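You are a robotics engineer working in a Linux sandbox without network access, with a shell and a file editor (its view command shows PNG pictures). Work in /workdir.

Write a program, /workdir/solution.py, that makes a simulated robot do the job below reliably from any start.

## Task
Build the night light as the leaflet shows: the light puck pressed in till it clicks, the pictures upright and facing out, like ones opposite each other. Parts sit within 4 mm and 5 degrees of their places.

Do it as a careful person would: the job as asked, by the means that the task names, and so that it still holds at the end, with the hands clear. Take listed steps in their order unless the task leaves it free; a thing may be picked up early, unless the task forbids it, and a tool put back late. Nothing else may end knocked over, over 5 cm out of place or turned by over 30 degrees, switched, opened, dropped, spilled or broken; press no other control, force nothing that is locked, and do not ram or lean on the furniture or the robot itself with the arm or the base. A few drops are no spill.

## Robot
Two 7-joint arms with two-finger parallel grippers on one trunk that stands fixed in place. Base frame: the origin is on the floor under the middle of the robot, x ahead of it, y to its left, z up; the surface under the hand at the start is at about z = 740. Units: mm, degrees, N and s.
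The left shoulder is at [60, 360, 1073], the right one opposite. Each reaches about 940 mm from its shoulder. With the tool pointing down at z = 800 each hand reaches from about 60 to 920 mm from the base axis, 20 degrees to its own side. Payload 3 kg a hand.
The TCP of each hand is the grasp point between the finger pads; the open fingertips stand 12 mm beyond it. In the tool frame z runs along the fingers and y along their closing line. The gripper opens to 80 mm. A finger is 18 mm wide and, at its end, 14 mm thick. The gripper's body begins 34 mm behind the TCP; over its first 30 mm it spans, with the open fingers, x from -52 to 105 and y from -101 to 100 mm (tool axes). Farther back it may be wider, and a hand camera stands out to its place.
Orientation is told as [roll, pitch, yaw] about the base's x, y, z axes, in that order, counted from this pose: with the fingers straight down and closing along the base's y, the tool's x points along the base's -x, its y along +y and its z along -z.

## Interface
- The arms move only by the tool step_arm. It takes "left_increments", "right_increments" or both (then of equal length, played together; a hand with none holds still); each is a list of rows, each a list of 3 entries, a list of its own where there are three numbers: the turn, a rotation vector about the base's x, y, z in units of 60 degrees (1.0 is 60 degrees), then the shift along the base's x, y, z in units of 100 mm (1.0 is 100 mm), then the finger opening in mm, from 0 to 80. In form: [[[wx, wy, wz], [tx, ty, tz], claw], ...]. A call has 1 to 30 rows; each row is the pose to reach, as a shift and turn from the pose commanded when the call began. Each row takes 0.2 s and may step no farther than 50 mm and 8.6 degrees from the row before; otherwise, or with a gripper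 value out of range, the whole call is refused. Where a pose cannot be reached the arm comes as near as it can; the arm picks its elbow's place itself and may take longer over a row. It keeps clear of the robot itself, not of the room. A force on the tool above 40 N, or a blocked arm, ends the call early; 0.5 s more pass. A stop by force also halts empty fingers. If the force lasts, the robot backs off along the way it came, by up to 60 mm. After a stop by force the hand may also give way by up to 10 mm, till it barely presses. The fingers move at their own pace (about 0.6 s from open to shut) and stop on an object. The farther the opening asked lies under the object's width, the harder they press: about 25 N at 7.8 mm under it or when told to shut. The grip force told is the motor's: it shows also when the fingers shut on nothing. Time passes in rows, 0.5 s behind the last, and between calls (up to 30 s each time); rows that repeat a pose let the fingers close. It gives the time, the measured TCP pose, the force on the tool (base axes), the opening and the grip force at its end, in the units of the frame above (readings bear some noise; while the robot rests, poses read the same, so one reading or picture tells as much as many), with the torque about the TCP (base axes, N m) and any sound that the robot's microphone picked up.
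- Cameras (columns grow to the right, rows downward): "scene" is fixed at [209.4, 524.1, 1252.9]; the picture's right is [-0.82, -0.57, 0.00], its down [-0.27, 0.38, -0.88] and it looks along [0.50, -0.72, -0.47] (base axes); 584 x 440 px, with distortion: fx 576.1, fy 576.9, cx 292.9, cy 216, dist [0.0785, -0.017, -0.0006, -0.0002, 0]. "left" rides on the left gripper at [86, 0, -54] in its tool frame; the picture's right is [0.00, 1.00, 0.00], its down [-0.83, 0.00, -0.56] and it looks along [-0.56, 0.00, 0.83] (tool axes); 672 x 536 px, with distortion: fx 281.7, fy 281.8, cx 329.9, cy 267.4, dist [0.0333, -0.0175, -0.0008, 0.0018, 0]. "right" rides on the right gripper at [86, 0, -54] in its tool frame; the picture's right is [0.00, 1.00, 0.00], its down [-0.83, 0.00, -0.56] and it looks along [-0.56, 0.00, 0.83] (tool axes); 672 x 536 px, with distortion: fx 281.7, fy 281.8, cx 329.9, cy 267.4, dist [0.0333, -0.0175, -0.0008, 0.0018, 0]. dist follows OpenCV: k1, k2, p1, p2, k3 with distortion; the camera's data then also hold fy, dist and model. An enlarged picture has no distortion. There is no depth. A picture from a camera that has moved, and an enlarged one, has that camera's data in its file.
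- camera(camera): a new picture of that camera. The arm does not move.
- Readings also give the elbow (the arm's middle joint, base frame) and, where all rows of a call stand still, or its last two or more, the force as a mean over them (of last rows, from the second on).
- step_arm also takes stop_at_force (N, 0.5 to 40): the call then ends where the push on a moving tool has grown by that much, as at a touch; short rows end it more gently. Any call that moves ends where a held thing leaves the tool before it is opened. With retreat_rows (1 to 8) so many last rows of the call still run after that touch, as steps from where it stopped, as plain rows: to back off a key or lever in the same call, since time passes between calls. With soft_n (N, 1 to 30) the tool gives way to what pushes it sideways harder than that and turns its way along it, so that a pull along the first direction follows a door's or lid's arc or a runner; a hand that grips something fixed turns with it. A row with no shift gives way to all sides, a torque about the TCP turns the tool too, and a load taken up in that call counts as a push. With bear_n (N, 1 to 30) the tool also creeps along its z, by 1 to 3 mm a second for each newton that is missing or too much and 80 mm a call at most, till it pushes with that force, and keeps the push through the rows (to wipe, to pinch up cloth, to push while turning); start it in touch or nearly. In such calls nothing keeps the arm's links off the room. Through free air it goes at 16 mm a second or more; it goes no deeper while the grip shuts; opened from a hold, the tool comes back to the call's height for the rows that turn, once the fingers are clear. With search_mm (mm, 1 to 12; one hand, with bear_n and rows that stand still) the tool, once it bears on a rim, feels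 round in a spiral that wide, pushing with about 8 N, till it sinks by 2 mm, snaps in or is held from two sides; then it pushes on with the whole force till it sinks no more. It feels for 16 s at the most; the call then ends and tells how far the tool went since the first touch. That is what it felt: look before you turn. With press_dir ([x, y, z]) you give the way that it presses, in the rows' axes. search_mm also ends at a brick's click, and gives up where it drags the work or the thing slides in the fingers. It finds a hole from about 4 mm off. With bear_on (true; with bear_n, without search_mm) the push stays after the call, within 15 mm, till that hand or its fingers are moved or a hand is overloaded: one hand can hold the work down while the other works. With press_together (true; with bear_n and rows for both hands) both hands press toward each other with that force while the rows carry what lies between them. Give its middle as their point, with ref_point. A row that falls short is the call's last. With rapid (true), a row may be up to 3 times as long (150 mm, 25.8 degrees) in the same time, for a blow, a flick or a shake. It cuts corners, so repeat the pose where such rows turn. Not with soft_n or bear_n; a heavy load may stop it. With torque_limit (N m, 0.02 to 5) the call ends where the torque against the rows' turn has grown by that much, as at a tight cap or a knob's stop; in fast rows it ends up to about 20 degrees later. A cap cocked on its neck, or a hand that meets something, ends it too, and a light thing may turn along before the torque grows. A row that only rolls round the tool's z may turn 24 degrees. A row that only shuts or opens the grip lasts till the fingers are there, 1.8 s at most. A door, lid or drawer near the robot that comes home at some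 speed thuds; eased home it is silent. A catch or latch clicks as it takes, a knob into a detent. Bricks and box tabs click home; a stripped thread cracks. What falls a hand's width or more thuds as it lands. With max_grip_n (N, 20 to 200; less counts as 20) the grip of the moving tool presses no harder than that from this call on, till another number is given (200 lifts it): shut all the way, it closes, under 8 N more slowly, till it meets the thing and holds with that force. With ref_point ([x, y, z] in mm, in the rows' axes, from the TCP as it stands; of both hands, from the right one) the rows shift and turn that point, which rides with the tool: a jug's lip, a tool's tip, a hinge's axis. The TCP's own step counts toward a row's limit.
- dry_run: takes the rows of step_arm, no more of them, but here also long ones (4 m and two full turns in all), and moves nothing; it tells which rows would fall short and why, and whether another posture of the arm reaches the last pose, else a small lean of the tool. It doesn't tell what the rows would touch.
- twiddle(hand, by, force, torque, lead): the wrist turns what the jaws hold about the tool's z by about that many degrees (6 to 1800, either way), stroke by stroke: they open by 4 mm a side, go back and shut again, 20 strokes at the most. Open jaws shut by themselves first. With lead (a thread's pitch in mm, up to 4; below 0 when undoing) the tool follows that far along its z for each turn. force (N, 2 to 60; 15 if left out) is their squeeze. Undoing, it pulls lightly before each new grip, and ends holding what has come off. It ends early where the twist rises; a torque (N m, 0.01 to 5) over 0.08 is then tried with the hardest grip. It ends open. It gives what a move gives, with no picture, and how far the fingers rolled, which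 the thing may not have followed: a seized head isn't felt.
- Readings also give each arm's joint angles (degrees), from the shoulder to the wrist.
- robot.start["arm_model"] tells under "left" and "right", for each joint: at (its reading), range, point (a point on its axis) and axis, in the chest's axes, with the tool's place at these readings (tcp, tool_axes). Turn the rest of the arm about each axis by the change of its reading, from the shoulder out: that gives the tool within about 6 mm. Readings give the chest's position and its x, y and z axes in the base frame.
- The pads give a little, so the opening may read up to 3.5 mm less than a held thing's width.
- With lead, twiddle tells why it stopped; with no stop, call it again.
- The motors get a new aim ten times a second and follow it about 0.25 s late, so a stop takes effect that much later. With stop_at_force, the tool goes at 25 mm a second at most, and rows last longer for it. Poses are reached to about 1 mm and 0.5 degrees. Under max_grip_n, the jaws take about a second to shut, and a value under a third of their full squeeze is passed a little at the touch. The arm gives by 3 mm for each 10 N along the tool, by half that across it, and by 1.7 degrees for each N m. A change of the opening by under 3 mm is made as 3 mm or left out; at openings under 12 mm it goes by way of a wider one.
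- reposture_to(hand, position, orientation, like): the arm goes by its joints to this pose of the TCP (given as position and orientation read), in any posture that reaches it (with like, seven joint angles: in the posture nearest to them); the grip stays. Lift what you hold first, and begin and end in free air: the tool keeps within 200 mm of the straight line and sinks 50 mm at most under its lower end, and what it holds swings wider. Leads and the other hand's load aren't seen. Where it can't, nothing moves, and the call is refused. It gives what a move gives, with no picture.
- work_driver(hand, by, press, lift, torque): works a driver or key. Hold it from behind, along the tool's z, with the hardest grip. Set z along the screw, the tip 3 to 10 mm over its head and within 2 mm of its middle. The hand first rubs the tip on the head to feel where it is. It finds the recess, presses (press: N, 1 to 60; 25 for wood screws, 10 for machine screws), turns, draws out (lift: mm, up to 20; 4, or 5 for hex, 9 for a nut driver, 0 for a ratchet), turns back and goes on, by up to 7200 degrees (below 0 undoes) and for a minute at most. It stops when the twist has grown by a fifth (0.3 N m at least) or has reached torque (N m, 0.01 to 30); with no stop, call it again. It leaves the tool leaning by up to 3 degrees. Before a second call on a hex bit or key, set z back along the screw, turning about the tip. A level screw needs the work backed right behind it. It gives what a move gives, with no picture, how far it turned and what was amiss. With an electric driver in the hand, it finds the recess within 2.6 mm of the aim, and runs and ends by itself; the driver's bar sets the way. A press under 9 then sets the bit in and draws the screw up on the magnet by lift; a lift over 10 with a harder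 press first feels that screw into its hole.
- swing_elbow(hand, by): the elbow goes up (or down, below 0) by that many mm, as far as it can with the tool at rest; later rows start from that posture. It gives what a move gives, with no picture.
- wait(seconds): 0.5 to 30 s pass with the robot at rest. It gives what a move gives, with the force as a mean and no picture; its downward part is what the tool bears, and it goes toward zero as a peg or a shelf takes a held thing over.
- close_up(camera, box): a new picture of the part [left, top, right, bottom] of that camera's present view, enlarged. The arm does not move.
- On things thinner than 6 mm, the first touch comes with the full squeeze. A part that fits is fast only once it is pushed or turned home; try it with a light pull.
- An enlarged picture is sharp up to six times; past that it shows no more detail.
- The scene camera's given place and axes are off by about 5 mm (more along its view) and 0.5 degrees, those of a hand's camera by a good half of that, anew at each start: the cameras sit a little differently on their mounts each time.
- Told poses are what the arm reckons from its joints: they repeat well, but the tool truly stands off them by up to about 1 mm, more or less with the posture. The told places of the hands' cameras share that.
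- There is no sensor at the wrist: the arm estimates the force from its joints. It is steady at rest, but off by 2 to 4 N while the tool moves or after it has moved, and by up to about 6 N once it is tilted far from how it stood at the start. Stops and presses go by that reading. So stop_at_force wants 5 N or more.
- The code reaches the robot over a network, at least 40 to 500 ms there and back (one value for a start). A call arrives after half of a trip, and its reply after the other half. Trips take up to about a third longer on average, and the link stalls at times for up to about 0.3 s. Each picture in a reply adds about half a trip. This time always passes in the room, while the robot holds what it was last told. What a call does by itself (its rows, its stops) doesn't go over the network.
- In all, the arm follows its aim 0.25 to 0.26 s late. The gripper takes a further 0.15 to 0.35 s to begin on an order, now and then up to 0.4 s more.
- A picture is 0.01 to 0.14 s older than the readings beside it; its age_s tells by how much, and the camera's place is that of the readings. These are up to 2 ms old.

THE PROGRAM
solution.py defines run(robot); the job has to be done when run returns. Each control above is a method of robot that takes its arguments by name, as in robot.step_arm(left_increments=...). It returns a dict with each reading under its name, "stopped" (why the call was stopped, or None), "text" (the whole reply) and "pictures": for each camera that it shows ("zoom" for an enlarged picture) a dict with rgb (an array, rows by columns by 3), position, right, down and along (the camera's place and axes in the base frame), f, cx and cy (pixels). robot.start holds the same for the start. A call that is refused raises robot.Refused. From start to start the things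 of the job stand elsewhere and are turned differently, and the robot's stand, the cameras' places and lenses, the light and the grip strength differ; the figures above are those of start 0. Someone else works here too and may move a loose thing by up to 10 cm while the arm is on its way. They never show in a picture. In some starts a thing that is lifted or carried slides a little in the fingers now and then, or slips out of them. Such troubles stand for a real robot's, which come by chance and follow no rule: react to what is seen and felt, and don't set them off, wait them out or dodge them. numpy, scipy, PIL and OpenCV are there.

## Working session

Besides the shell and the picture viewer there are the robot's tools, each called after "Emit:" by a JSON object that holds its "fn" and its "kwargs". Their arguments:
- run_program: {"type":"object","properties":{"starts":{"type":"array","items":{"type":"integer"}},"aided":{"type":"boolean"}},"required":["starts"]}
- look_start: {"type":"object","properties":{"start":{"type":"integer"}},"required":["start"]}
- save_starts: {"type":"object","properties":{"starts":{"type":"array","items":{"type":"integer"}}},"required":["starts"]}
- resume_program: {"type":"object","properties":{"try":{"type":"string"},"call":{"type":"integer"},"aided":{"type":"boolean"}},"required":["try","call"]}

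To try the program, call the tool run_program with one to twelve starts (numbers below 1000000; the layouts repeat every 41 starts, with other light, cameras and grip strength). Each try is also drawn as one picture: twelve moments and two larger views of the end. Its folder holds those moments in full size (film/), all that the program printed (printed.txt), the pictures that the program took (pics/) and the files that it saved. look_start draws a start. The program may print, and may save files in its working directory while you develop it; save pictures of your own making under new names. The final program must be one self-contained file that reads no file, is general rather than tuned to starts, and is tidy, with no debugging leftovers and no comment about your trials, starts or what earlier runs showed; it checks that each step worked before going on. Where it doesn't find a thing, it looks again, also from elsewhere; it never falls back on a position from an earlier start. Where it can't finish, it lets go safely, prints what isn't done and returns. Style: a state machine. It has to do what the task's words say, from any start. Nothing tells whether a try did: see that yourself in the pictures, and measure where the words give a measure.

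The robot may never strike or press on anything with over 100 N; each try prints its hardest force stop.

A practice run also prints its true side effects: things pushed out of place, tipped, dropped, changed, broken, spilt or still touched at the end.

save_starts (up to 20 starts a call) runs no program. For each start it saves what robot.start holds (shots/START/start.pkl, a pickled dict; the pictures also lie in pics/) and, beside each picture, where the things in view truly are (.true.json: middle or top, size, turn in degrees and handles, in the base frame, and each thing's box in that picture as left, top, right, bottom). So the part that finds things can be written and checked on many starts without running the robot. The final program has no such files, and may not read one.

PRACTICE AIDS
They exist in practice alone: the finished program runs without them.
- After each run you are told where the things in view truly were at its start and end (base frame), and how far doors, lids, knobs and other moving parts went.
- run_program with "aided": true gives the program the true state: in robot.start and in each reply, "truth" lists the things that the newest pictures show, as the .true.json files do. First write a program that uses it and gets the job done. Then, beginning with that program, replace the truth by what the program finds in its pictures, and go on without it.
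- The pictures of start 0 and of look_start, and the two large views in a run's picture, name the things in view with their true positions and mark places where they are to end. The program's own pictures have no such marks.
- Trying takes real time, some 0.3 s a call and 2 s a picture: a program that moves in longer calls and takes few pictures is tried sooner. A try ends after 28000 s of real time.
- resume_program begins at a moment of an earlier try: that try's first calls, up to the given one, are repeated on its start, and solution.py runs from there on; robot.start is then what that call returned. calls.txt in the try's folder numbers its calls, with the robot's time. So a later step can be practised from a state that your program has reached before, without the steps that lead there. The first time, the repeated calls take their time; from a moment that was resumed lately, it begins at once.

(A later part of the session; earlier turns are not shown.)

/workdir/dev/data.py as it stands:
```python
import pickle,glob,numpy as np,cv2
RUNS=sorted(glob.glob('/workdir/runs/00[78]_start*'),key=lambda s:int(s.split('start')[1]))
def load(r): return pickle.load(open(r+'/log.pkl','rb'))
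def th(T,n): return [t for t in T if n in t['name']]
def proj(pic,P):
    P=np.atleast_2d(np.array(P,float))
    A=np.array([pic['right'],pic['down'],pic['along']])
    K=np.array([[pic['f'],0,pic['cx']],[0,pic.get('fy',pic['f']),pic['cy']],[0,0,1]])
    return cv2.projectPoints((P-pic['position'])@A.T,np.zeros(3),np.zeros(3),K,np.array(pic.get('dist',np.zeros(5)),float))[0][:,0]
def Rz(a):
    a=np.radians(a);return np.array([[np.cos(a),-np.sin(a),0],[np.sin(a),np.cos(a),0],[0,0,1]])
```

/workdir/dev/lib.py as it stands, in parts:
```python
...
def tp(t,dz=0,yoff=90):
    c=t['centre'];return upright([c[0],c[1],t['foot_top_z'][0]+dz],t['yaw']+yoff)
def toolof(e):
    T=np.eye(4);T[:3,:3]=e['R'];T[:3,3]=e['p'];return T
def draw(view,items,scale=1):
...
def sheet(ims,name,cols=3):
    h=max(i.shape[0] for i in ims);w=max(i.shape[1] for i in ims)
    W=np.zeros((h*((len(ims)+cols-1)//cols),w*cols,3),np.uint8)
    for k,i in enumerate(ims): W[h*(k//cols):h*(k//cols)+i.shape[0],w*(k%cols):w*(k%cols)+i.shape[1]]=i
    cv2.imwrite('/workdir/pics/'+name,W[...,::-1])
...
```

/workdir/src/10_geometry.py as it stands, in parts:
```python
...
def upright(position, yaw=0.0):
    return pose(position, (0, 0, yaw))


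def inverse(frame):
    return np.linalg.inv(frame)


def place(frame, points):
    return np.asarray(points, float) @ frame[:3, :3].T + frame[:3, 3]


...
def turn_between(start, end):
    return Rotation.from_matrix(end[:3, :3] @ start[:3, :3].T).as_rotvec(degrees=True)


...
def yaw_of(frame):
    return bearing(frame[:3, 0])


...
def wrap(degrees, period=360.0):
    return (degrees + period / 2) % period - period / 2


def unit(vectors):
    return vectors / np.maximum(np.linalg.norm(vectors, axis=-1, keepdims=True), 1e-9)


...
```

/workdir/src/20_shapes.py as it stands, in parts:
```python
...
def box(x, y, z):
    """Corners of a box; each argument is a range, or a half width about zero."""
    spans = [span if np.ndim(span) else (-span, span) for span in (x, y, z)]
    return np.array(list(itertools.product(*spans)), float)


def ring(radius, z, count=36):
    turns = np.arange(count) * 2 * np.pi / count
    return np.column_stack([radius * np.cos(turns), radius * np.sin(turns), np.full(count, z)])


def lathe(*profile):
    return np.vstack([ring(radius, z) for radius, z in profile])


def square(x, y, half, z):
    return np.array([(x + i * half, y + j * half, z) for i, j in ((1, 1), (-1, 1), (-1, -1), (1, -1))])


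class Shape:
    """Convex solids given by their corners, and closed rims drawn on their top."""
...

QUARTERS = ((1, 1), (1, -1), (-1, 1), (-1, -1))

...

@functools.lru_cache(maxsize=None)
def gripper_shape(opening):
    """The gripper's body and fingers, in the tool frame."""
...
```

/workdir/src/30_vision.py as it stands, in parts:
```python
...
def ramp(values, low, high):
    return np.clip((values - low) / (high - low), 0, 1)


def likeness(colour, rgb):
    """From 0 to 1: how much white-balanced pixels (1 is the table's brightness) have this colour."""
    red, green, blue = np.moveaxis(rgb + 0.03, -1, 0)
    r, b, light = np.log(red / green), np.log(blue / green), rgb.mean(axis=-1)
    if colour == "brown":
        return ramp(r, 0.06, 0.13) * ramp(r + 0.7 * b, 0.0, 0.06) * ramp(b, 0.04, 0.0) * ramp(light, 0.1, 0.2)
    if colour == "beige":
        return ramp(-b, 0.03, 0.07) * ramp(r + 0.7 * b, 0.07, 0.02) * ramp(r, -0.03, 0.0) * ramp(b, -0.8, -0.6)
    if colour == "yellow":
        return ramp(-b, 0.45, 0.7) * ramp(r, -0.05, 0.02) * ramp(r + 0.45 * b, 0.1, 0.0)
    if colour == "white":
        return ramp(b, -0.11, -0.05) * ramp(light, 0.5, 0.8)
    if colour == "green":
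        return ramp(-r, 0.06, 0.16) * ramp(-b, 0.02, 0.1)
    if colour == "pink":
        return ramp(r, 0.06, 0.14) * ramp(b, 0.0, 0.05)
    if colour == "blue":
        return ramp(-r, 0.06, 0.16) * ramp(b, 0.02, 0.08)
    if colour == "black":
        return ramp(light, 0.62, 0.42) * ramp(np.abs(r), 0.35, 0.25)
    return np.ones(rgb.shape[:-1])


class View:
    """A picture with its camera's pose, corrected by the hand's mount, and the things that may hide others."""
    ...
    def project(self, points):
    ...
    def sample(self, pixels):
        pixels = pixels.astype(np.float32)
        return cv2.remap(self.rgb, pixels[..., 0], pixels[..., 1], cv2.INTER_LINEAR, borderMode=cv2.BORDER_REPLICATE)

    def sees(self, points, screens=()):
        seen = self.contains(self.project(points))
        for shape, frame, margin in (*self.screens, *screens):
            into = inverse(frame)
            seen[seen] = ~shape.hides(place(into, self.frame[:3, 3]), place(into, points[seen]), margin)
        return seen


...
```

View /workdir/pics/m.png

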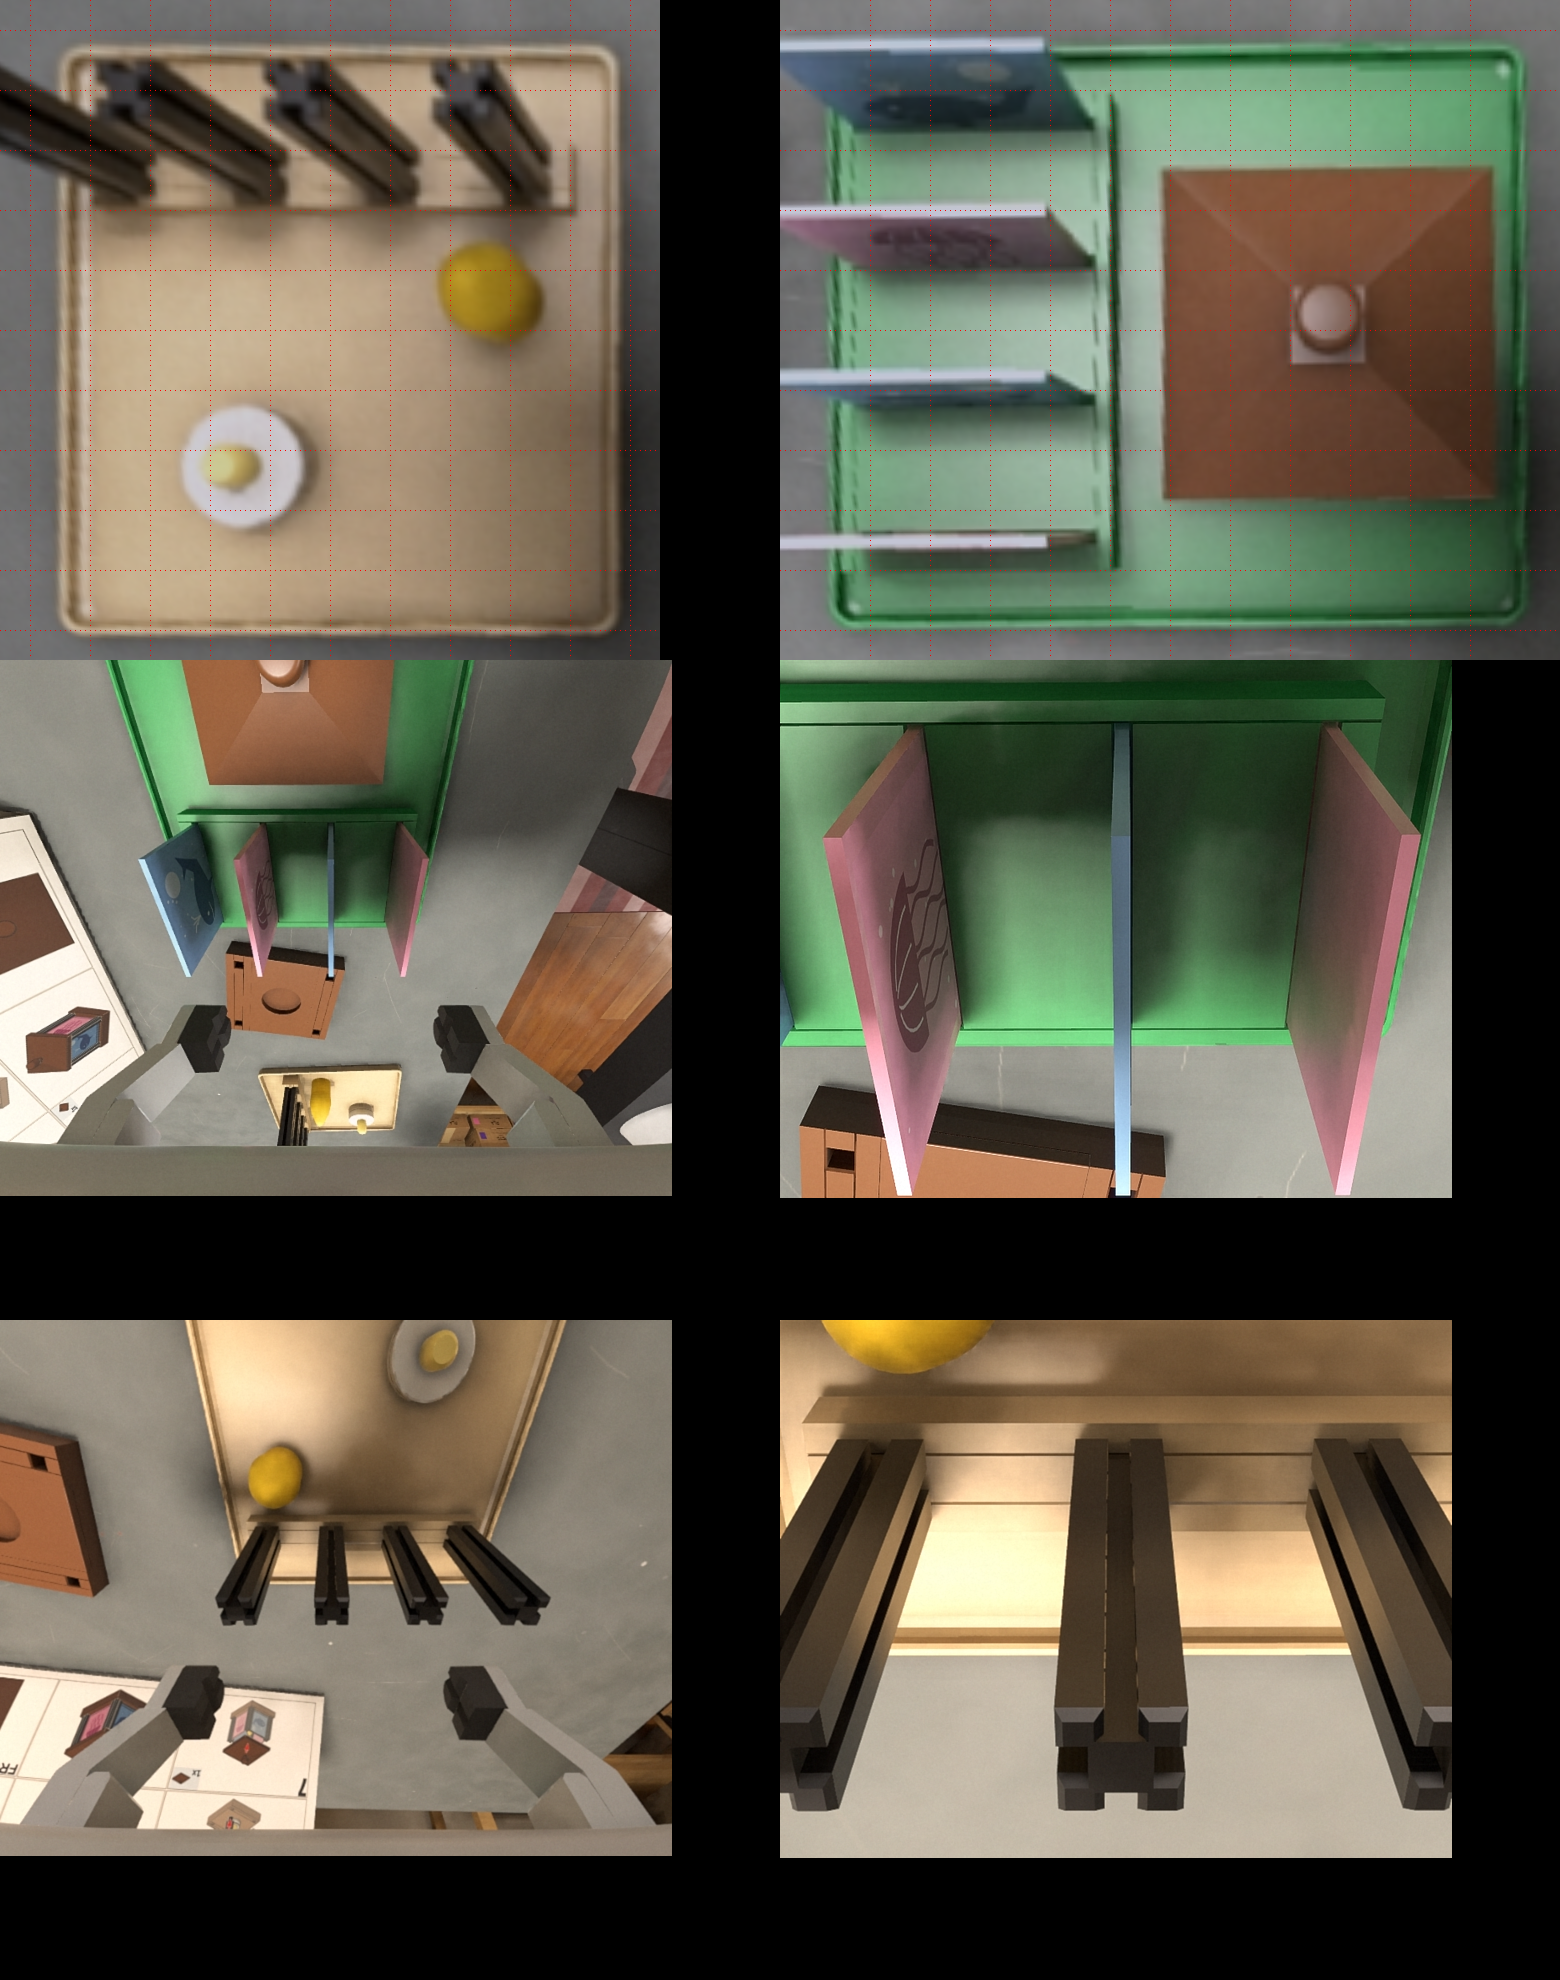

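```bash
cd /workdir; python3 - <<'E'
s=open('src/20_shapes.py').read()
a=s.index('QUARTERS =')
b=s.index('@functools.lru_cache')
new='''def tray(half_x, half_y, rack):
    walls = [box(side * np.array([half_x - 5, half_x]), half_y, (0, TRAY_RIM)) for side in (1, -1)]
    walls += [box(half_x, side * np.array([half_y - 5, half_y]), (0, TRAY_RIM)) for side in (1, -1)]
    return Shape(rack, *walls, pitch=5.0)


QUARTERS = ((1, 1), (1, -1), (-1, 1), (-1, -1))

TABLE_Z = 740.0
TRAY_FLOOR, TRAY_RIM, POST_RACK_TOP = 4.0, 12.0, 18.0
BASE_TOP, RECESS_DEPTH, HOLE_OFFSET = 20.0, 6.0, 44.0
POST_LENGTH, TENON_LENGTH = 85.0, 13.0
PANEL_HEIGHT = 83.0
PUCK_TOP = 18.0

# A part's frame is at the middle of its foot, z up; a post's foot is its shoulder.
# A panel's picture looks along its -x. A tray's x points away from the robot.
BASE = Shape(box(56, 56, (0, BASE_TOP)), colour="brown", pitch=1.2,
             rims=[ring(20.6, BASE_TOP, 72)] + [square(i * HOLE_OFFSET, j * HOLE_OFFSET, 4.6, BASE_TOP) for i, j in QUARTERS])
PUCK = Shape(lathe((19, 0), (20, 1), (20, 17), (19, PUCK_TOP)), lathe((6.5, 10), (6.5, 31), (4.5, 34)), colour="white")
DIFFUSER = Shape(lathe((14, 0), (14, 28)), lathe((13.5, 14), (15, 28), (12, 40), (5, 52), (0.3, 56)), colour="yellow")
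POST = Shape(np.vstack([box(8, 8, (0, POST_LENGTH - 1.5)), square(0, 0, 7, POST_LENGTH)]),
             np.vstack([box(4, 4, (1.5 - TENON_LENGTH, 5)), square(0, 0, 3, -TENON_LENGTH)]), colour="black", pitch=1.0)
PANEL = Shape(box(1.5, 39, (0, PANEL_HEIGHT)), colour="pastel", pitch=1.0)
ROOF = Shape(np.vstack([box(56.5, 56.5, (0, 10)), square(0, 0, 12, 27)]),
             lathe((7, 32), (10.5, 35), (10.5, 47.5), (8, 49)), colour="brown")
BEIGE_TRAY = tray(100, 95, box((43, 67), 81, (0, POST_RACK_TOP)))
GREEN_TRAY = tray(100, 120, box(80, (19, 113), (0, 22)))
LEAFLET = Shape(np.vstack([box((0, 200), 215, (0, 1)), box((115, 125), 215, (238, 240))]), pitch=10.0)

POST_SLOTS = [upright((55, y, POST_RACK_TOP)) for y in (-66, -22, 22, 66)]
PANEL_SLOTS = [upright((x, 66, TRAY_FLOOR)) for x in (-69, -23, 23, 69)]


'''
open('src/20_shapes.py','w').write(s[:a]+new+s[b:])
s=open('src/30_vision.py').read()
s=s.replace('''    if colour == "black":''','''    if colour == "pastel":
        return np.maximum(likeness("pink", rgb), likeness("blue", rgb))
    if colour == "grey":
        return ramp(np.hypot(r, b), 0.22, 0.14)
    if colour == "black":''')
open('src/30_vision.py','w').write(s)
E
cat > src/40_finding.py <<'E'
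# ---------------------------------------------------------------------------
# Finding things on a chart: the table seen from straight above
# ---------------------------------------------------------------------------

def table_white(picture):
    """The colour of the grey table, which fills most of a picture taken from above."""
    rgb = picture["rgb"][60:330:3, ::3].reshape(-1, 3) + 1.0
    tints = np.log(rgb[:, [0, 2]] / rgb[:, 1:2])
    usable = (rgb.mean(axis=1) > 50) & (rgb.max(axis=1) < 230)
    tint = np.array([0.0, -0.06])
    for width in (0.15, 0.08, 0.05, 0.04):
        gaps = np.where(usable, np.linalg.norm(tints - tint, axis=1), 9.0)
        chosen = gaps <= max(width, np.percentile(gaps, 2))
        tint = np.median(tints[chosen], axis=0)
    return np.median(rgb[chosen, 1]) * np.exp([tint[0], 0.0, tint[1]])


class Chart:
    """How much the views show of one colour on a level plane: from -1 to 1, and 0 where it is unseen."""

    STEP = 2.5
    X, Y = np.meshgrid(np.arange(300, 1100, STEP), np.arange(-700, 600, STEP), indexing="ij")

    def __init__(self, views, height, colour):
        points = np.stack([self.X, self.Y, np.full(self.X.shape, TABLE_Z + height)], axis=-1)
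        total, weights = np.zeros(self.X.shape), np.full(self.X.shape, 1e-6)
        for view in views:
            steepness = unit(view.frame[:3, 3] - points)[..., 2]
            weight = view.sees(points.reshape(-1, 3)).reshape(self.X.shape) * steepness ** 8
            rgb = cv2.blur(view.sample(view.project(points)), (2, 2), anchor=(0, 0))
            total += weight * (2 * likeness(colour, rgb) - 1)
            weights += weight
        self.values = (total / weights).astype(np.float32)

    def best(self, half, band, yaws=(0,), allowed=True):
        """Where an outline (a rectangle's half sides, or a radius) has the colour just inside and not just outside."""
        size = int((np.linalg.norm(half) + band) / self.STEP) + 1
        x, y = np.mgrid[-size:size + 1, -size:size + 1] * self.STEP
        found = []
        for yaw in yaws:
            local = place(upright((0, 0, 0), -yaw), np.stack([x, y, 0 * x], axis=-1))[..., :2]
            out = (np.abs(local) - half).max(axis=-1) if np.ndim(half) else np.hypot(x, y) - half
            inside, outside = (out < 0) & (out > -band), (out > 0) & (out < band)
            kernel = 0.5 * (inside / inside.sum() - outside / outside.sum())
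            scores = np.where(allowed, cv2.filter2D(self.values, -1, kernel, borderType=cv2.BORDER_CONSTANT), -1)
            cell = scores.argmax()
            found.append((float(scores.flat[cell]), self.X.flat[cell], self.Y.flat[cell], yaw))
        score, x, y, yaw = max(found)
        return upright((x, y, TABLE_Z), yaw), score

    @classmethod
    def within(cls, frame, half_x, half_y):
        local = place(inverse(frame), np.stack([cls.X, cls.Y, 0 * cls.X], axis=-1))
        return (np.abs(local[..., 0]) < half_x) & (np.abs(local[..., 1]) < half_y)
E
cd dev; cat > f1.py <<'E'
from lib import *
import time
ims=[]
for r in RUNS:
    log,T=load(r); t0=time.time()
    views=[View(e['pic'],np.eye(4),table_white(e['pic']),[(gripper_shape(80),toolof(e),6)]) for e in log if e['tag']=='survey']
    line=r.split('start')[1]
    def rep(n,f,s,name,per=180):
        F=tp(th(T,name)[0]); return f' |{n} {np.round(f[:2,3]-F[:2,3])} {wrap(yaw_of(f)-yaw_of(F),per):.0f} s{s:.2f}'
    cs=[Chart(views,h,c) for h,c in ((12,'beige'),(12,'green'),(20,'brown'),(22,'white'),(32,'yellow'),(0,'grey'))]
    A,s=cs[0].best((100,95),10,np.arange(-44,45,2)); line+=rep('A',A,s,'beige')
    G,s=cs[1].best((100,120),10,np.arange(-44,45,2)); line+=rep('G',G,s,'green')
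    B,s=cs[2].best((56,56),12,np.arange(-45,45,3),~Chart.within(G,120,140)); line+=rep('B',B,s,'base',90)
    f,s=cs[2].best((56,56),12,np.arange(-45,45,3),Chart.within(G,120,140)); line+=rep('R',f,s,'roof',90)
    f,s=cs[3].best(20,10,allowed=Chart.within(A,85,80)); line+=rep('P',f,s,'puck',1)
    f,s=cs[4].best(16,12,allowed=Chart.within(A,90,85)); line+=rep('D',f,s,'diff',1)
    print(line,round(time.time()-t0,1))
    if r in (RUNS[3],RUNS[7],RUNS[10]):
        ims+=[np.dstack([(c.values[::-1,::-1]+1)*127.5]*3).astype(np.uint8) for c in cs]
sheet(ims,'m.png',3)
E
python3 f1.py
```

```text
0 |A [-5.  2.] -1 s0.77 |G [-5. -2.] 0 s0.73 |B [-4. -5.] 0 s0.75 |R [-4.  4.] 1 s0.70 |P [-4.  0.] 0 s0.84 |D [-6.  2.] 0 s0.80 3.7
1 |A [-4. -8.] 3 s0.77 |G [-4. -4.] -1 s0.65 |B [-4. -5.] -1 s0.70 |R [-6.  1.] -2 s0.79 |P [-2. -7.] 0 s0.88 |D [-3. -8.] 0 s0.82 4.1
2 |A [-6. -6.] 0 s0.79 |G [-4. -2.] 0 s0.76 |B [-6. -4.] 1 s0.83 |R [-6. -0.] 0 s0.79 |P [-6. -5.] 0 s0.88 |D [-6. -6.] 0 s0.83 4.2
3 |A [-6. -2.] -3 s0.69 |G [-4. -1.] 1 s0.79 |B [-6. -0.] 3 s0.73 |R [-6.  1.] 1 s0.71 |P [-6. -0.] 0 s0.86 |D [-6. -0.] 0 s0.88 3.0
4 |A [-6. -2.] 1 s0.77 |G [-3. -4.] 0 s0.56 |B [-5.  3.] 1 s0.68 |R [-1.  0.] 0 s0.79 |P [-4. -1.] 0 s0.89 |D [-6.  0.] 0 s0.78 3.1
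5 |A [-2. -3.] -1 s0.63 |G [-2. -1.] 1 s0.69 |B [-4. -2.] 2 s0.78 |R [-5.  4.] 0 s0.79 |P [-4.  1.] 0 s0.86 |D [-5. -1.] 0 s0.85 3.0
6 |A [-1. -2.] 0 s0.95 |G [-2. -2.] -1 s0.69 |B [-2. -1.] 0 s0.86 |R [-3.  0.] 1 s0.81 |P [-2. -2.] 0 s0.87 |D [-1. -2.] 0 s0.88 3.1
7 |A [-1.  2.] 0 s0.81 |G [-4. -3.] 2 s0.62 |B [-1.  5.] 1 s0.69 |R [-4.  0.] 0 s0.81 |P [2. 3.] 0 s0.87 |D [2. 2.] 0 s0.82 3.8
8 |A [ 0. -4.] -1 s0.82 |G [-6. -0.] 0 s0.64 |B [-6.  2.] 0 s0.71 |R [-6.  2.] 1 s0.78 |P [-0. -2.] 0 s0.81 |D [-4. -1.] 0 s0.78 3.2
9 |A [-8. -1.] -2 s0.82 |G [-6.  2.] 0 s0.64 |B [-8. -0.] 0 s0.75 |R [-6.  6.] 1 s0.70 |P [-4.  1.] 0 s0.67 |D [-7.  0.] 0 s0.78 3.8
10 |A [-2.  3.] 0 s0.69 |G [-4.  0.] 0 s0.69 |B [-11.  -2.] -2 s0.46 |R [-4.  4.] 2 s0.77 |P [0. 4.] 0 s0.79 |D [0. 4.] 0 s0.77 3.0
12 |A [-4.  4.] 1 s0.65 |G [-5. -0.] -1 s0.86 |B [-8. -2.] 2 s0.82 |R [-6.  4.] -1 s0.74 |P [-2.  1.] 0 s0.82 |D [-3.  2.] 0 s0.80 2.9
13 |A [ -6. -10.] 0 s0.64 |G [-2. -2.] 0 s0.77 |B [-6. -5.] 0 s0.84 |R [-3.  2.] 1 s0.71 |P [-6. -8.] 0 s0.64 |D [-8. -8.] 0 s0.79 3.0
15 |A [-1. -2.] 0 s0.85 |G [ 6. -4.] -1 s0.71 |B [-4. -2.] -1 s0.64 |R [3. 0.] 2 s0.74 |P [-4. -2.] 0 s0.83 |D [-2. -2.] 0 s0.82 3.2
17 |A [ 2. -5.] 0 s0.88 |G [ 0. -0.] 0 s0.76 |B [-0. -2.] 0 s0.79 |R [-4.  2.] 0 s0.75 |P [ 2. -2.] 0 s0.89 |D [ 1. -4.] 0 s0.90 3.9
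18 |A [-6. -4.] 1 s0.72 |G [1. 2.] 0 s0.75 |B [-2.  2.] -2 s0.81 |R [-2.  6.] 0 s0.73 |P [-6. -3.] -0 s0.88 |D [-4. -2.] 0 s0.80 3.0
19 |A [ 0. -1.] 1 s0.70 |G [-6. -4.] 0 s0.71 |B [-4. -2.] -2 s0.76 |R [-6.  0.] 0 s0.79 |P [ 0. -1.] 0 s0.84 |D [-1.  2.] 0 s0.79 2.8
```

View /workdir/pics/m.png

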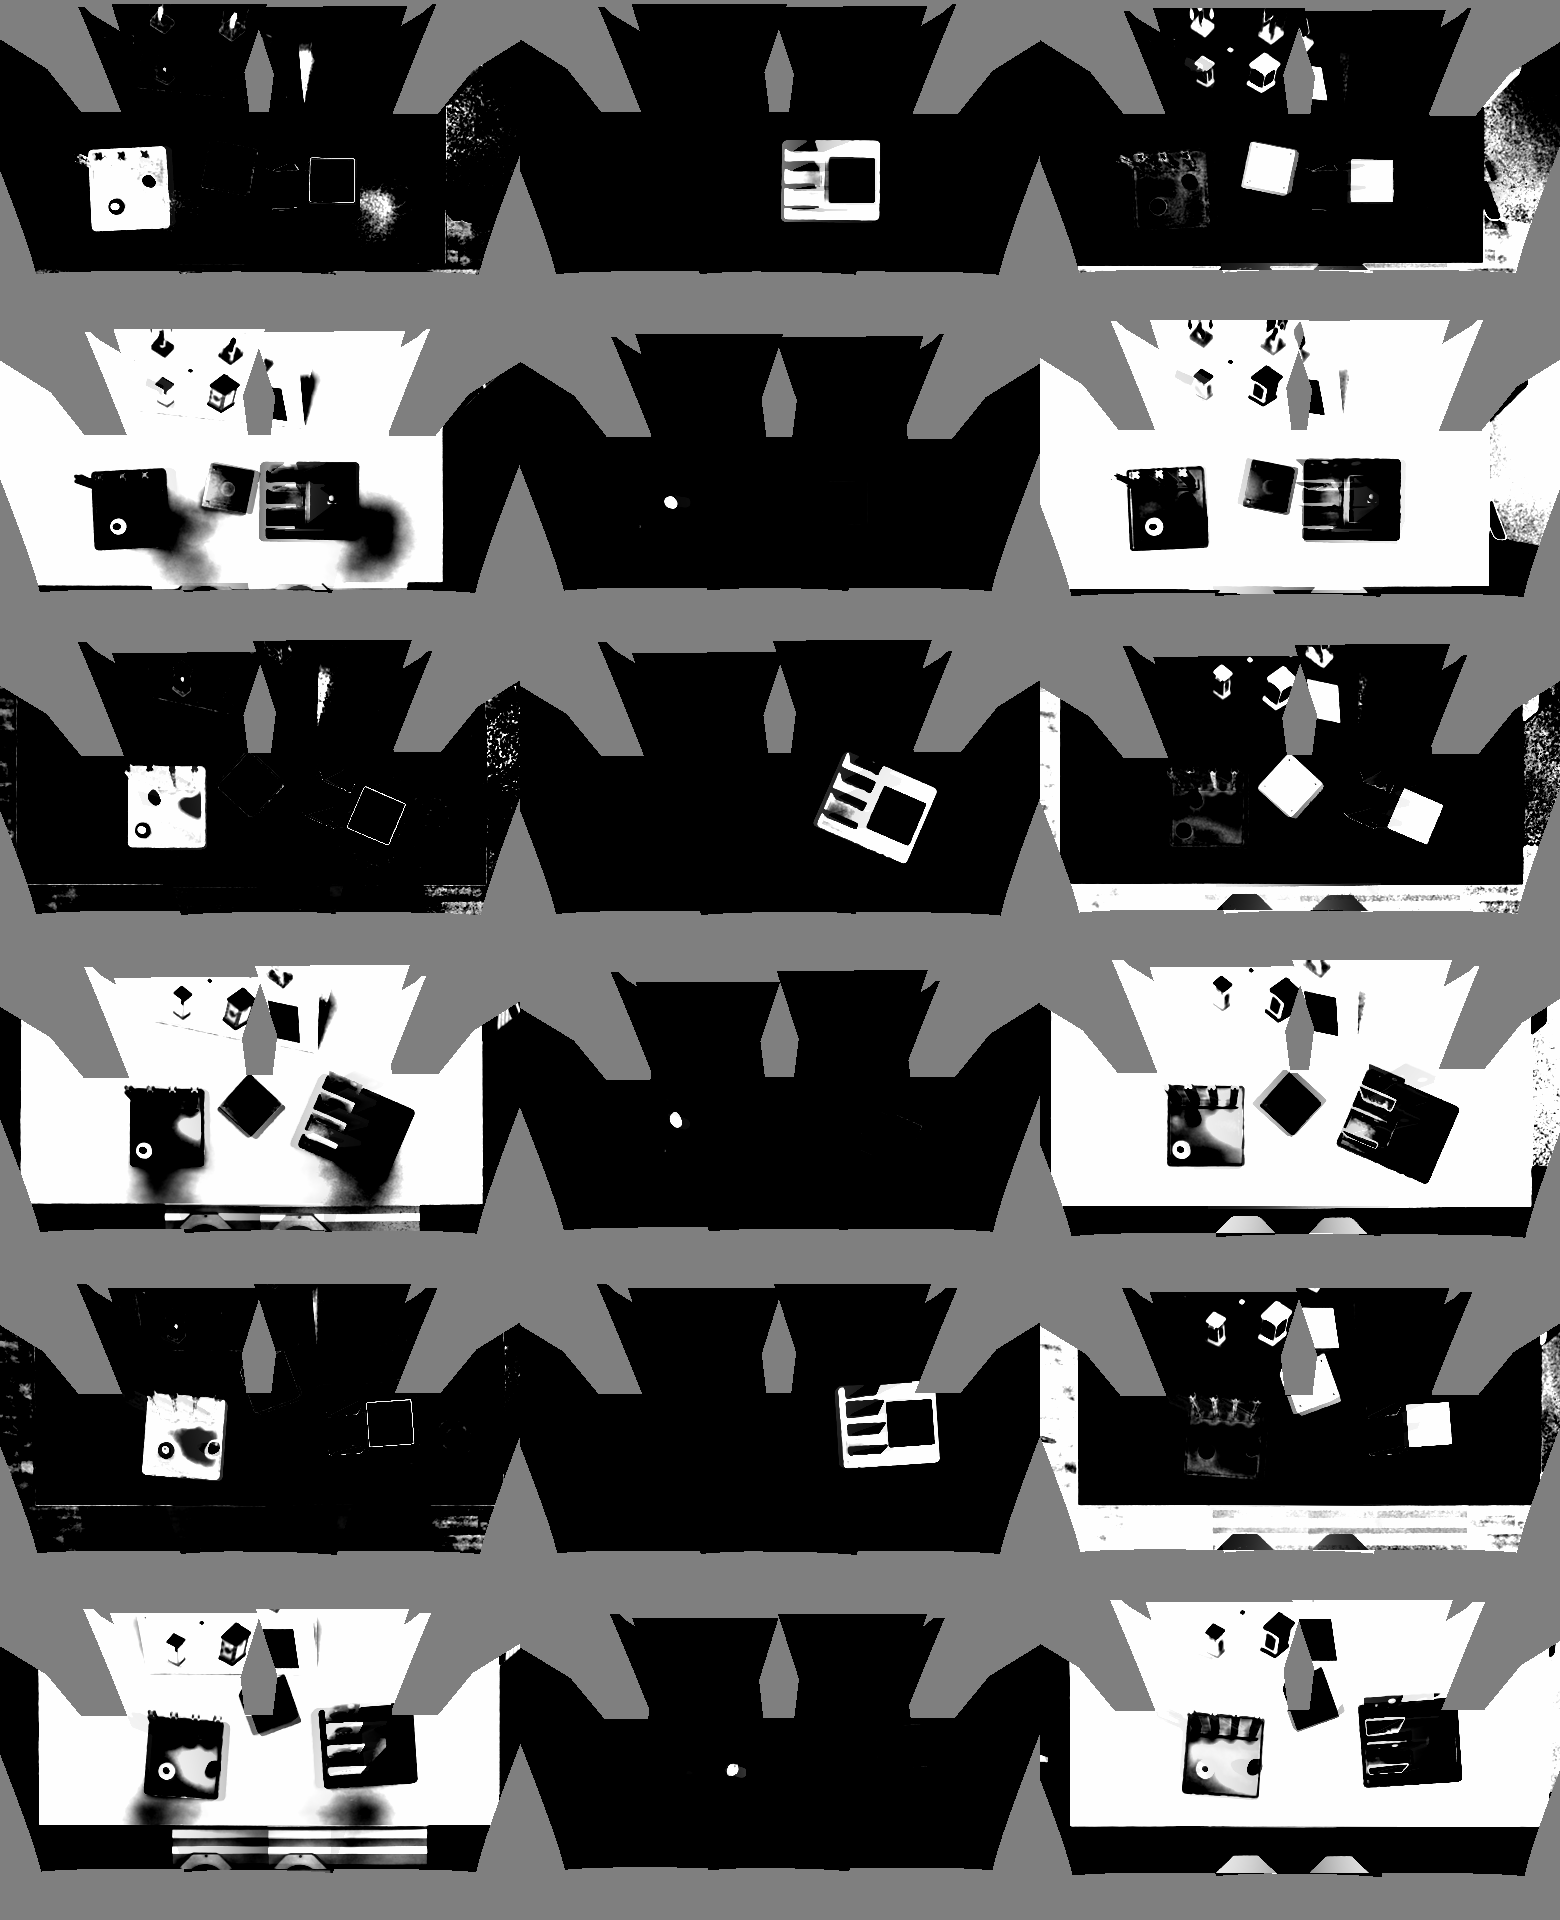

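```bash
cd /workdir/dev; sed -i 's/rgb = cv2.blur(view.sample(view.project(points)), (2, 2), anchor=(0, 0))/rgb = cv2.GaussianBlur(view.sample(view.project(points)), (3, 3), 0.6)/' ../src/40_finding.py; cat > f2.py <<'E'
from lib import *
import json,pickle
cal=pickle.load(open('cal.pkl','rb'))
print(np.mean([np.r_[M[:3,3],turn_between(np.eye(4),M)] for M,_,_ in cal.values()],0),np.std([np.r_[M[:3,3],turn_between(np.eye(4),M)] for M,_,_ in cal.values()],0))
for r in RUNS:
    log,T=load(r); n=r.split('start')[1]
    views=[View(e['pic'],cal[r,e['side']][0],table_white(e['pic']),[(gripper_shape(80),toolof(e),6)]) for e in log if e['tag']=='survey']
    c=Chart(views,0,'grey'); B=tp(th(T,'base')[0]); A=tp(th(T,'beige')[0]);G=tp(th(T,'green')[0])
    col=c.values[:,np.abs(c.Y[0]-B[1,3])<100].mean(1)
    edge=c.X[np.argmax(ndimage.minimum_filter1d(col,9,origin=-4)>.8),0]
    d=Chart(views,0,'any'); 
    pts=np.stack([c.X,c.Y,0*c.X+740],-1); v=views[1]
    lum=v.sample(v.project(pts)).mean(-1)*v.sees(pts.reshape(-1,3)).reshape(c.X.shape)
    far=max(th(T,'panel'),key=lambda t:t['centre'][0])['centre']
    L=[t for f in glob.glob(f'../shots/{n}/pics/*.true.json') for t in json.load(open(f))['things'] if 'leaf' in t['name']]
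    f,s=Chart(views,20,'brown').best((56,56),12,np.arange(-45,45,3),~Chart.within(G,120,140))
    print(n,'edge',edge,'trayx',A[0,3],G[0,3],'base err',f[:2,3]-B[:2,3],'farpanel',far[:2],[(t['centre'],t['size'],t['yaw']) for t in L[:1]])
E
python3 f2.py
```

```text
[-0.23  0.87  0.09  0.04 -0.02  0.03] [1.85 1.46 3.84 0.18 0.21 0.26]
0 edge 432.5 trayx 630.0 640.0 base err [-1.  0.] farpanel [725.0, -257.0] []
1 edge 535.0 trayx 722.0 749.0 base err [-1.  -2.5] farpanel [826.0, -207.0] []
2 edge 432.5 trayx 639.0 631.0 base err [-1. -2.] farpanel [700.0, -149.0] []
3 edge 432.5 trayx 633.0 651.0 base err [-0.5 -0.5] farpanel [721.0, -114.0] []
4 edge 535.0 trayx 729.0 718.0 base err [ 0. -2.] farpanel [804.0, -207.0] []
5 edge 485.0 trayx 662.0 697.0 base err [-2.  0.] farpanel [770.0, -187.0] []
6 edge 432.5 trayx 631.0 644.0 base err [-1.5  1.5] farpanel [707.0, -92.0] []
7 edge 485.0 trayx 681.0 682.0 base err [-1.   2.5] farpanel [771.0, -260.0] []
8 edge 532.5 trayx 740.0 741.0 base err [-5.5  1.5] farpanel [807.0, -213.0] []
9 edge 532.5 trayx 720.0 756.0 base err [-2.5 -0.5] farpanel [808.0, -265.0] [([1026.0, -9.0, 873.0], [420.0, 193.0, 265.0], -84.0)]
10 edge 532.5 trayx 707.0 739.0 base err [-8.5 -5. ] farpanel [803.0, -255.0] []
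12 edge 435.0 trayx 624.0 635.0 base err [-2.5  0.5] farpanel [703.0, -330.0] []
13 edge 432.5 trayx 631.0 622.0 base err [-1.5  0. ] farpanel [707.0, -306.0] [([958.0, -118.0, 873.0], [420.0, 193.0, 265.0], -81.0)]
15 edge 432.5 trayx 631.0 617.0 base err [-1.  1.] farpanel [702.0, -231.0] []
17 edge 432.5 trayx 631.0 650.0 base err [-0.5 -1.5] farpanel [704.0, -163.0] [([931.0, 37.0, 873.0], [420.0, 193.0, 265.0], -78.0)]
18 edge 432.5 trayx 608.0 659.0 base err [-2.   2.5] farpanel [713.0, -322.0] []
19 edge 430.0 trayx 630.0 628.0 base err [-3.5 -2. ] farpanel [704.0, -342.0] [([943.0, -83.0, 873.0], [420.0, 193.0, 265.0], -96.0)]
```

```bash
cd /workdir; python3 - <<'E'
import pickle
s=pickle.load(open('shots/0/start.pkl','rb'))
print([k for k in s])
for side in ('left','right'):
    m=s['arm_model'][side]
    print(m if side=='left' else [ (j['at'],j['range']) for j in (m['joints'] if 'joints' in m else [])])
E
grep -h "go " runs/006_start1/printed.txt | head -40; cat runs/006_start1/calls.txt | head -20
```

```text
['stopped', 'text', 'clock', 'left_position', 'left_orientation', 'left_force', 'left_torque', 'left_opening', 'left_grasp_force', 'left_joint angles', 'left_elbow', 'right_position', 'right_orientation', 'right_force', 'right_torque', 'right_opening', 'right_grasp_force', 'right_joint angles', 'right_elbow', 'chest position', 'chest axes', 'pictures', 'arm_model']
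{'at': [16.2, 5.08, 5.99, 114.45, -0.6, 60.52, 22.44], 'range': [[-164.0, 164.0], [-99.0, 99.0], [-164.0, 164.0], [6.0, 174.0], [-164.0, 164.0], [-33.0, 179.0], [-209.0, 119.0]], 'point': [[60.0, 360.0, 0.0], [60.0, 360.0, 0.0], [86.9, 352.2, 314.8], [163.0, 321.1, 307.5], [509.7, 178.7, 190.2], [509.7, 178.7, 190.2], [591.0, 145.1, 83.1]], 'axis': [[0.0, 0.0, -1.0], [0.279, 0.9603, 0.0], [-0.0851, 0.0247, -0.9961], [0.3772, 0.9261, -0.0092], [-0.8043, 0.3325, 0.4925], [0.382, 0.9242, -0.0001], [0.0004, -0.0001, 1.0]], 'slides': [False, False, False, False, False, False, False], 'tcp': [590.9, 145.1, -16.9], 'tool_axes': [[-1.0, 0.0003, 0.0004], [0.0003, 1.0, 0.0001], [-0.0004, 0.0001, -1.0]]}
[]
left go [ 560.  300. 1000.] -> [559.2 299.8 999.6] [-0.1, -0.1, 0.0] F [ 1.3 -1.8  0.3] open 80.1 0.1 q [6.0, -2.6, 0.8, 133.0, 0.2, 49.4, 6.7] None None 
right go [741. -25. 900.] -> [741.4 -25.8 900.3] [0.0, -0.1, 40.2] F [ 0. -1.  0.] open 0.0 32.3 q [18.6, 50.0, 11.3, 68.7, -9.8, 62.1, -9.6] None None 
right go [741. -25. 785.] -> [741.3 -24.9 785.8] [0.0, -0.1, 40.1] F [-0.1 -0.5  1. ] open 0.0 32.0 q [19.6, 60.7, 10.0, 66.8, -10.9, 53.3, -9.1] None None 
right go [741. -25. 755.] -> [740.9 -25.1 766.1] [0.0, 0.0, 40.1] F [-0.6  0.6  2. ] open 0.0 32.3 q [19.8, 63.0, 9.7, 65.7, -11.0, 52.2, -9.1] stopped in row 12 (right hand): the force on the tool changed by as much as was asked; the commanded pose now lies on the row's line, as far along as the tool got None 
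right go [741. -25. 800.] -> [741.2 -25.  800.2] [0.0, -0.1, 40.1] F [-0.3 -0.2  1.9] open 0.0 31.8 q [19.5, 59.1, 10.1, 67.6, -10.7, 54.2, -9.1] None None 
right go [764.8 -53.3 800. ] -> [764.8 -53.9 799.8] [-0.1, 0.0, 40.1] F [-0.3  0.1  0.7] open 50.1 0.1 q [17.4, 61.5, 9.7, 63.0, -10.5, 56.2, -12.2] None None 
right go [764.8 -53.3 767. ] -> [764.9 -53.2 766.7] [-0.2, 0.0, 40.2] F [ 0.2 -0.7  1.2] open 50.1 0.0 q [17.8, 65.4, 9.4, 60.9, -10.6, 54.4, -12.2] None None 
right go [764.8 -53.3 767. ] -> [765.  -52.8 766.8] [-0.2, 0.0, 40.1] F [-1.3 -0.3  1.4] open 35.1 25.1 q [17.8, 65.4, 9.3, 60.8, -10.7, 54.4, -12.2] None None 
right go [540. -77. 767.] -> [540.1 -76.9 766.8] [-0.3, -0.2, 0.1] F [ 1.9  0.8 -0.1] open 35.1 24.6 q [28.2, 32.9, 2.0, 123.7, -3.6, 23.4, 33.2] None None 
right go [540. -77. 767.] -> [540.3 -77.4 766.8] [0.2, -0.1, 0.1] F [ 1.7  0.3 -0.6] open 50.1 0.1 q [27.6, 32.9, 2.6, 123.8, -3.2, 23.1, 32.6] None None 
right go [540. -77. 897.] -> [540.4 -77.9 897.1] [0.2, -0.2, 0.0] F [ 0.2 -0.4 -0.6] open 50.1 0.1 q [26.5, 15.9, 3.9, 125.9, -1.5, 38.0, 31.5] None None 
right go [ 520. -200. 1000.] -> [ 520.  -200.3  999.6] [0.0, 0.0, 0.1] F [-0.4 -0.7  0.2] open 50.1 0.0 q [19.5, -5.1, -0.3, 135.9, -0.1, 49.2, 19.1] None None 
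right go [ 520.  -80. 1000.] -> [ 519.9  -80.  1000.6] [0.0, -59.8, 90.1] F [ 1.6 -0.4 -3.4] open 50.1 0.1 q [33.7, 2.7, -15.6, 135.5, 81.1, 57.0, -130.5] None None 
left go [776. 206. 900.] -> [775.6 205.6 900.6] [0.1, 0.4, -2.9] F [ 0.8 -0.8  0.5] open 30.0 0.0 q [10.2, 43.6, 2.6, 78.9, -2.1, 57.9, 10.4] None None 
left go [776. 206. 835.] -> [775.9 205.9 835.1] [0.1, 0.3, -2.9] F [ 1.   0.8 -0.3] open 30.0 0.0 q [10.4, 49.3, 2.4, 79.2, -2.3, 51.8, 10.5] None None 
left go [776. 206. 835.] -> [775.8 205.9 834.6] [0.1, 0.3, -2.9] F [0.9 0.1 0. ] open 15.9 40.7 q [10.4, 49.4, 2.4, 79.2, -2.3, 51.8, 10.5] None None 
left go [776. 206. 875.] -> [775.7 206.1 874.5] [0.1, 0.3, -2.9] F [ 0.1 -1.1 -2.7] open 15.9 41.2 q [10.3, 45.6, 2.5, 79.5, -2.2, 55.2, 10.4] None None 
left go [776. 206. 975.] -> [775.6 205.3 974.8] [0.0, 0.0, -2.9] F [ 1.1 -1.3 -1.2] open 15.9 41.1 q [10.2, 38.5, 2.7, 76.4, -1.9, 65.1, 10.3] None None 
left go [ 520.   90. 1080.] -> [ 521.    89.2 1080. ] [0.2, 0.0, -0.1] F [ 0.7 -0.9 -0.9] open 15.9 40.9 q [20.5, -2.5, 9.9, 120.2, 0.4, 62.5, 30.1] None None 
left go [776. 206. 980.] -> [775.8 205.3 980.2] [0.0, 0.1, -3.0] F [ 2.6 -0.7  0.5] open 15.9 40.5 q [10.1, 38.3, 2.9, 76.0, -1.9, 65.9, 10.2] None None 
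left go [776. 206. 855.] -> [775.8 204.8 855. ] [0.0, 0.1, -3.0] F [ 2.1 -1.6  0.5] open 15.9 40.7 q [10.3, 47.3, 2.6, 79.7, -2.3, 53.2, 10.5] None None 
left go [776. 206. 833.] -> [775.8 204.9 834.5] [0.0, 0.1, -3.0] F [-0.9 -1.5  3.8] open 15.9 40.9 q [10.3, 49.3, 2.5, 79.3, -2.4, 51.6, 10.4] None None 
left go [776. 206. 833.] -> [775.9 205.9 832.4] [0.0, 0.1, -3.0] F [ 0.3 -2.2  1.6] open 30.0 0.1 q [10.2, 49.4, 2.5, 79.4, -2.4, 51.3, 10.4] None None 
left go [776. 206. 933.] -> [775.5 205.3 932.4] [0.0, 0.1, -3.0] F [ 1.6 -1.2 -1.7] open 30.0 0.1 q [10.1, 41.0, 2.8, 78.5, -2.0, 60.6, 10.3] None None 
left go [678. 180. 900.] -> [677.9 179.4 899.9] [0.0, -0.1, -2.9] F [1.5 0.1 0.2] open 50.1 0.1 q [13.0, 28.0, 3.6, 105.9, -2.4, 46.1, 14.9] None None 
left go [678. 180. 775.] -> [678.  179.1 774.8] [0.0, 0.1, -3.0] F [ 1.6 -1.1 -0.1] open 50.1 0.0 q [13.5, 41.9, 2.8, 104.0, -3.3, 34.3, 15.4] None None 
left go [678. 180. 775.] -> [677.9 179.1 774.8] [0.0, 0.1, -3.0] F [ 1.6 -0.9 -0.3] open 27.9 22.8 q [13.5, 41.9, 2.8, 104.0, -3.3, 34.3, 15.4] None None 
left go [678. 180. 975.] -> [677.4 179.5 974.8] [0.0, 0.2, -3.0] F [ 2.  -1.  -0.5] open 27.9 23.0 q [12.7, 21.9, 4.0, 103.2, -1.7, 55.1, 14.4] None None 
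left go [ 520.   90. 1080.] -> [ 519.6   89.  1079.8] [0.1, 0.1, -0.3] F [ 1.2 -1.4  0.1] open 27.9 23.1 q [20.3, -2.8, 10.1, 120.5, 0.5, 62.4, 29.9] None None 
left go [ 520.   90. 1080.] -> [ 519.9   89.2 1080.2] [0.2, -49.9, -89.8] F [ 0.4 -5.4  1.7] open 27.9 22.7 q [32.7, -7.8, -12.8, 134.0, 61.6, 52.5, -109.4] None None 
left go [678. 180. 980.] -> [677.7 179.6 979.9] [0.0, -0.3, -3.0] F [-0.1 -1.4 -0.2] open 27.9 23.1 q [32.7, 22.4, -18.2, 103.2, 8.3, 55.5, 8.0] None None 
left go [678. 180. 790.] -> [677.9 179.9 789.5] [-0.1, -0.1, -3.2] F [ 1.2 -1.5  1.8] open 27.9 22.9 q [30.0, 41.2, -14.4, 104.3, 16.2, 36.4, 2.9] None None 
left go [678. 180. 772.] -> [678.5 179.4 774.9] [-0.1, 0.0, -3.2] F [ 1.7 -1.8  6.9] open 27.9 22.6 q [29.6, 43.1, -13.8, 103.5, 16.5, 35.4, 2.7] None None 
left go [678. 180. 772.] -> [678.5 179.4 774.9] [-0.1, 0.0, -3.2] F [ 2.3 -2.7  0.9] open 49.8 0.0 q [29.6, 43.0, -13.8, 103.5, 16.5, 35.3, 2.7] None None 
left go [678. 180. 972.] -> [677.3 178.8 972.1] [-0.1, 0.0, -3.2] F [ 1.6 -1.4 -0.6] open 49.8 0.1 q [32.6, 23.0, -18.0, 103.5, 8.6, 54.8, 7.7] None None 
right go [ 743. -316.  950.] -> [ 743.4 -316.2  949.8] [0.2, 0.2, 82.9] F [-1.  -1.2  0. ] open 40.2 0.0 q [29.7, 35.0, -31.6, 92.4, 20.4, 58.7, -91.0] None None 
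right go [ 743. -316.  787.] -> [ 742.8 -316.   787.3] [0.1, 0.1, 83.0] F [-0.7 -0.4  0.5] open 40.2 0.0 q [25.9, 50.0, -25.7, 92.4, 28.3, 44.3, -95.4] None None 
right go [ 743. -316.  787.] -> [ 742.8 -315.9  786.4] [0.1, 0.1, 82.9] F [-0.7 -0.9  0.4] open 0.0 30.8 q [25.8, 50.1, -25.6, 92.3, 28.3, 44.3, -95.3] None None 
right go [ 743. -316.  987.] -> [ 743.3 -315.3  986.8] [0.1, 0.1, 83.0] F [-0.8 -0.6 -0.4] open 0.0 30.9 q [30.7, 32.6, -33.2, 90.7, 19.3, 62.6, -90.3] None None 
left go [ 520.  200. 1000.] -> [ 519.9  199.5 1000.4] [0.8, -60.1, -90.5] F [ 1.8 -4.7  0.2] open 79.8 0.2 q [12.6, -0.6, -10.8, 139.1, 70.5, 66.6, -134.4] None None 
1 1.3 s step_arm
2 3.9 s step_arm
3 5.3 s step_arm
4 8.6 s step_arm
5 9.8 s step_arm
6 11.3 s step_arm
7 13.5 s step_arm
8 16.2 s step_arm
9 20.2 s step_arm
10 22.0 s step_arm
11 23.6 s step_arm
12 23.9 s camera
13 25.9 s step_arm
14 29.5 s step_arm
15 31.7 s step_arm
16 33.5 s step_arm
17 35.9 s step_arm
18 37.5 s step_arm
19 37.8 s camera
20 38.3 s close_up
```

```bash
cd /workdir/dev; cat > m4.py <<'E'
from lib import *
import pickle
cal=pickle.load(open('cal.pkl','rb'))
def finger(opening):
    solids=[]
    for side in (1,-1):
        y=side*(opening/2+np.array([0,14.3]))
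        solids.append(np.vstack([box(9,y,(-6.2,9)),box(6,y,(9,12))]))
    return Shape(*solids,pitch=.7)
ims=[]
for r,side in ((RUNS[3],'left'),(RUNS[7],'right')):
    log,T=load(r)
    e=[e for e in log if e['tag'] in('post','panel') and e['side']==side and e['kind']==side][0]
    M,white,_=cal[r,side]
    v=View(e['pic'],M,white)
    im=draw(v,[(finger(e['opening']),toolof(e))],6)
    ims+=[im[325*6:440*6,135*6:255*6],im[325*6:440*6,410*6:530*6]]
sheet(ims,'m.png',2)
E
python3 m4.py
```

```text
(no output)
```

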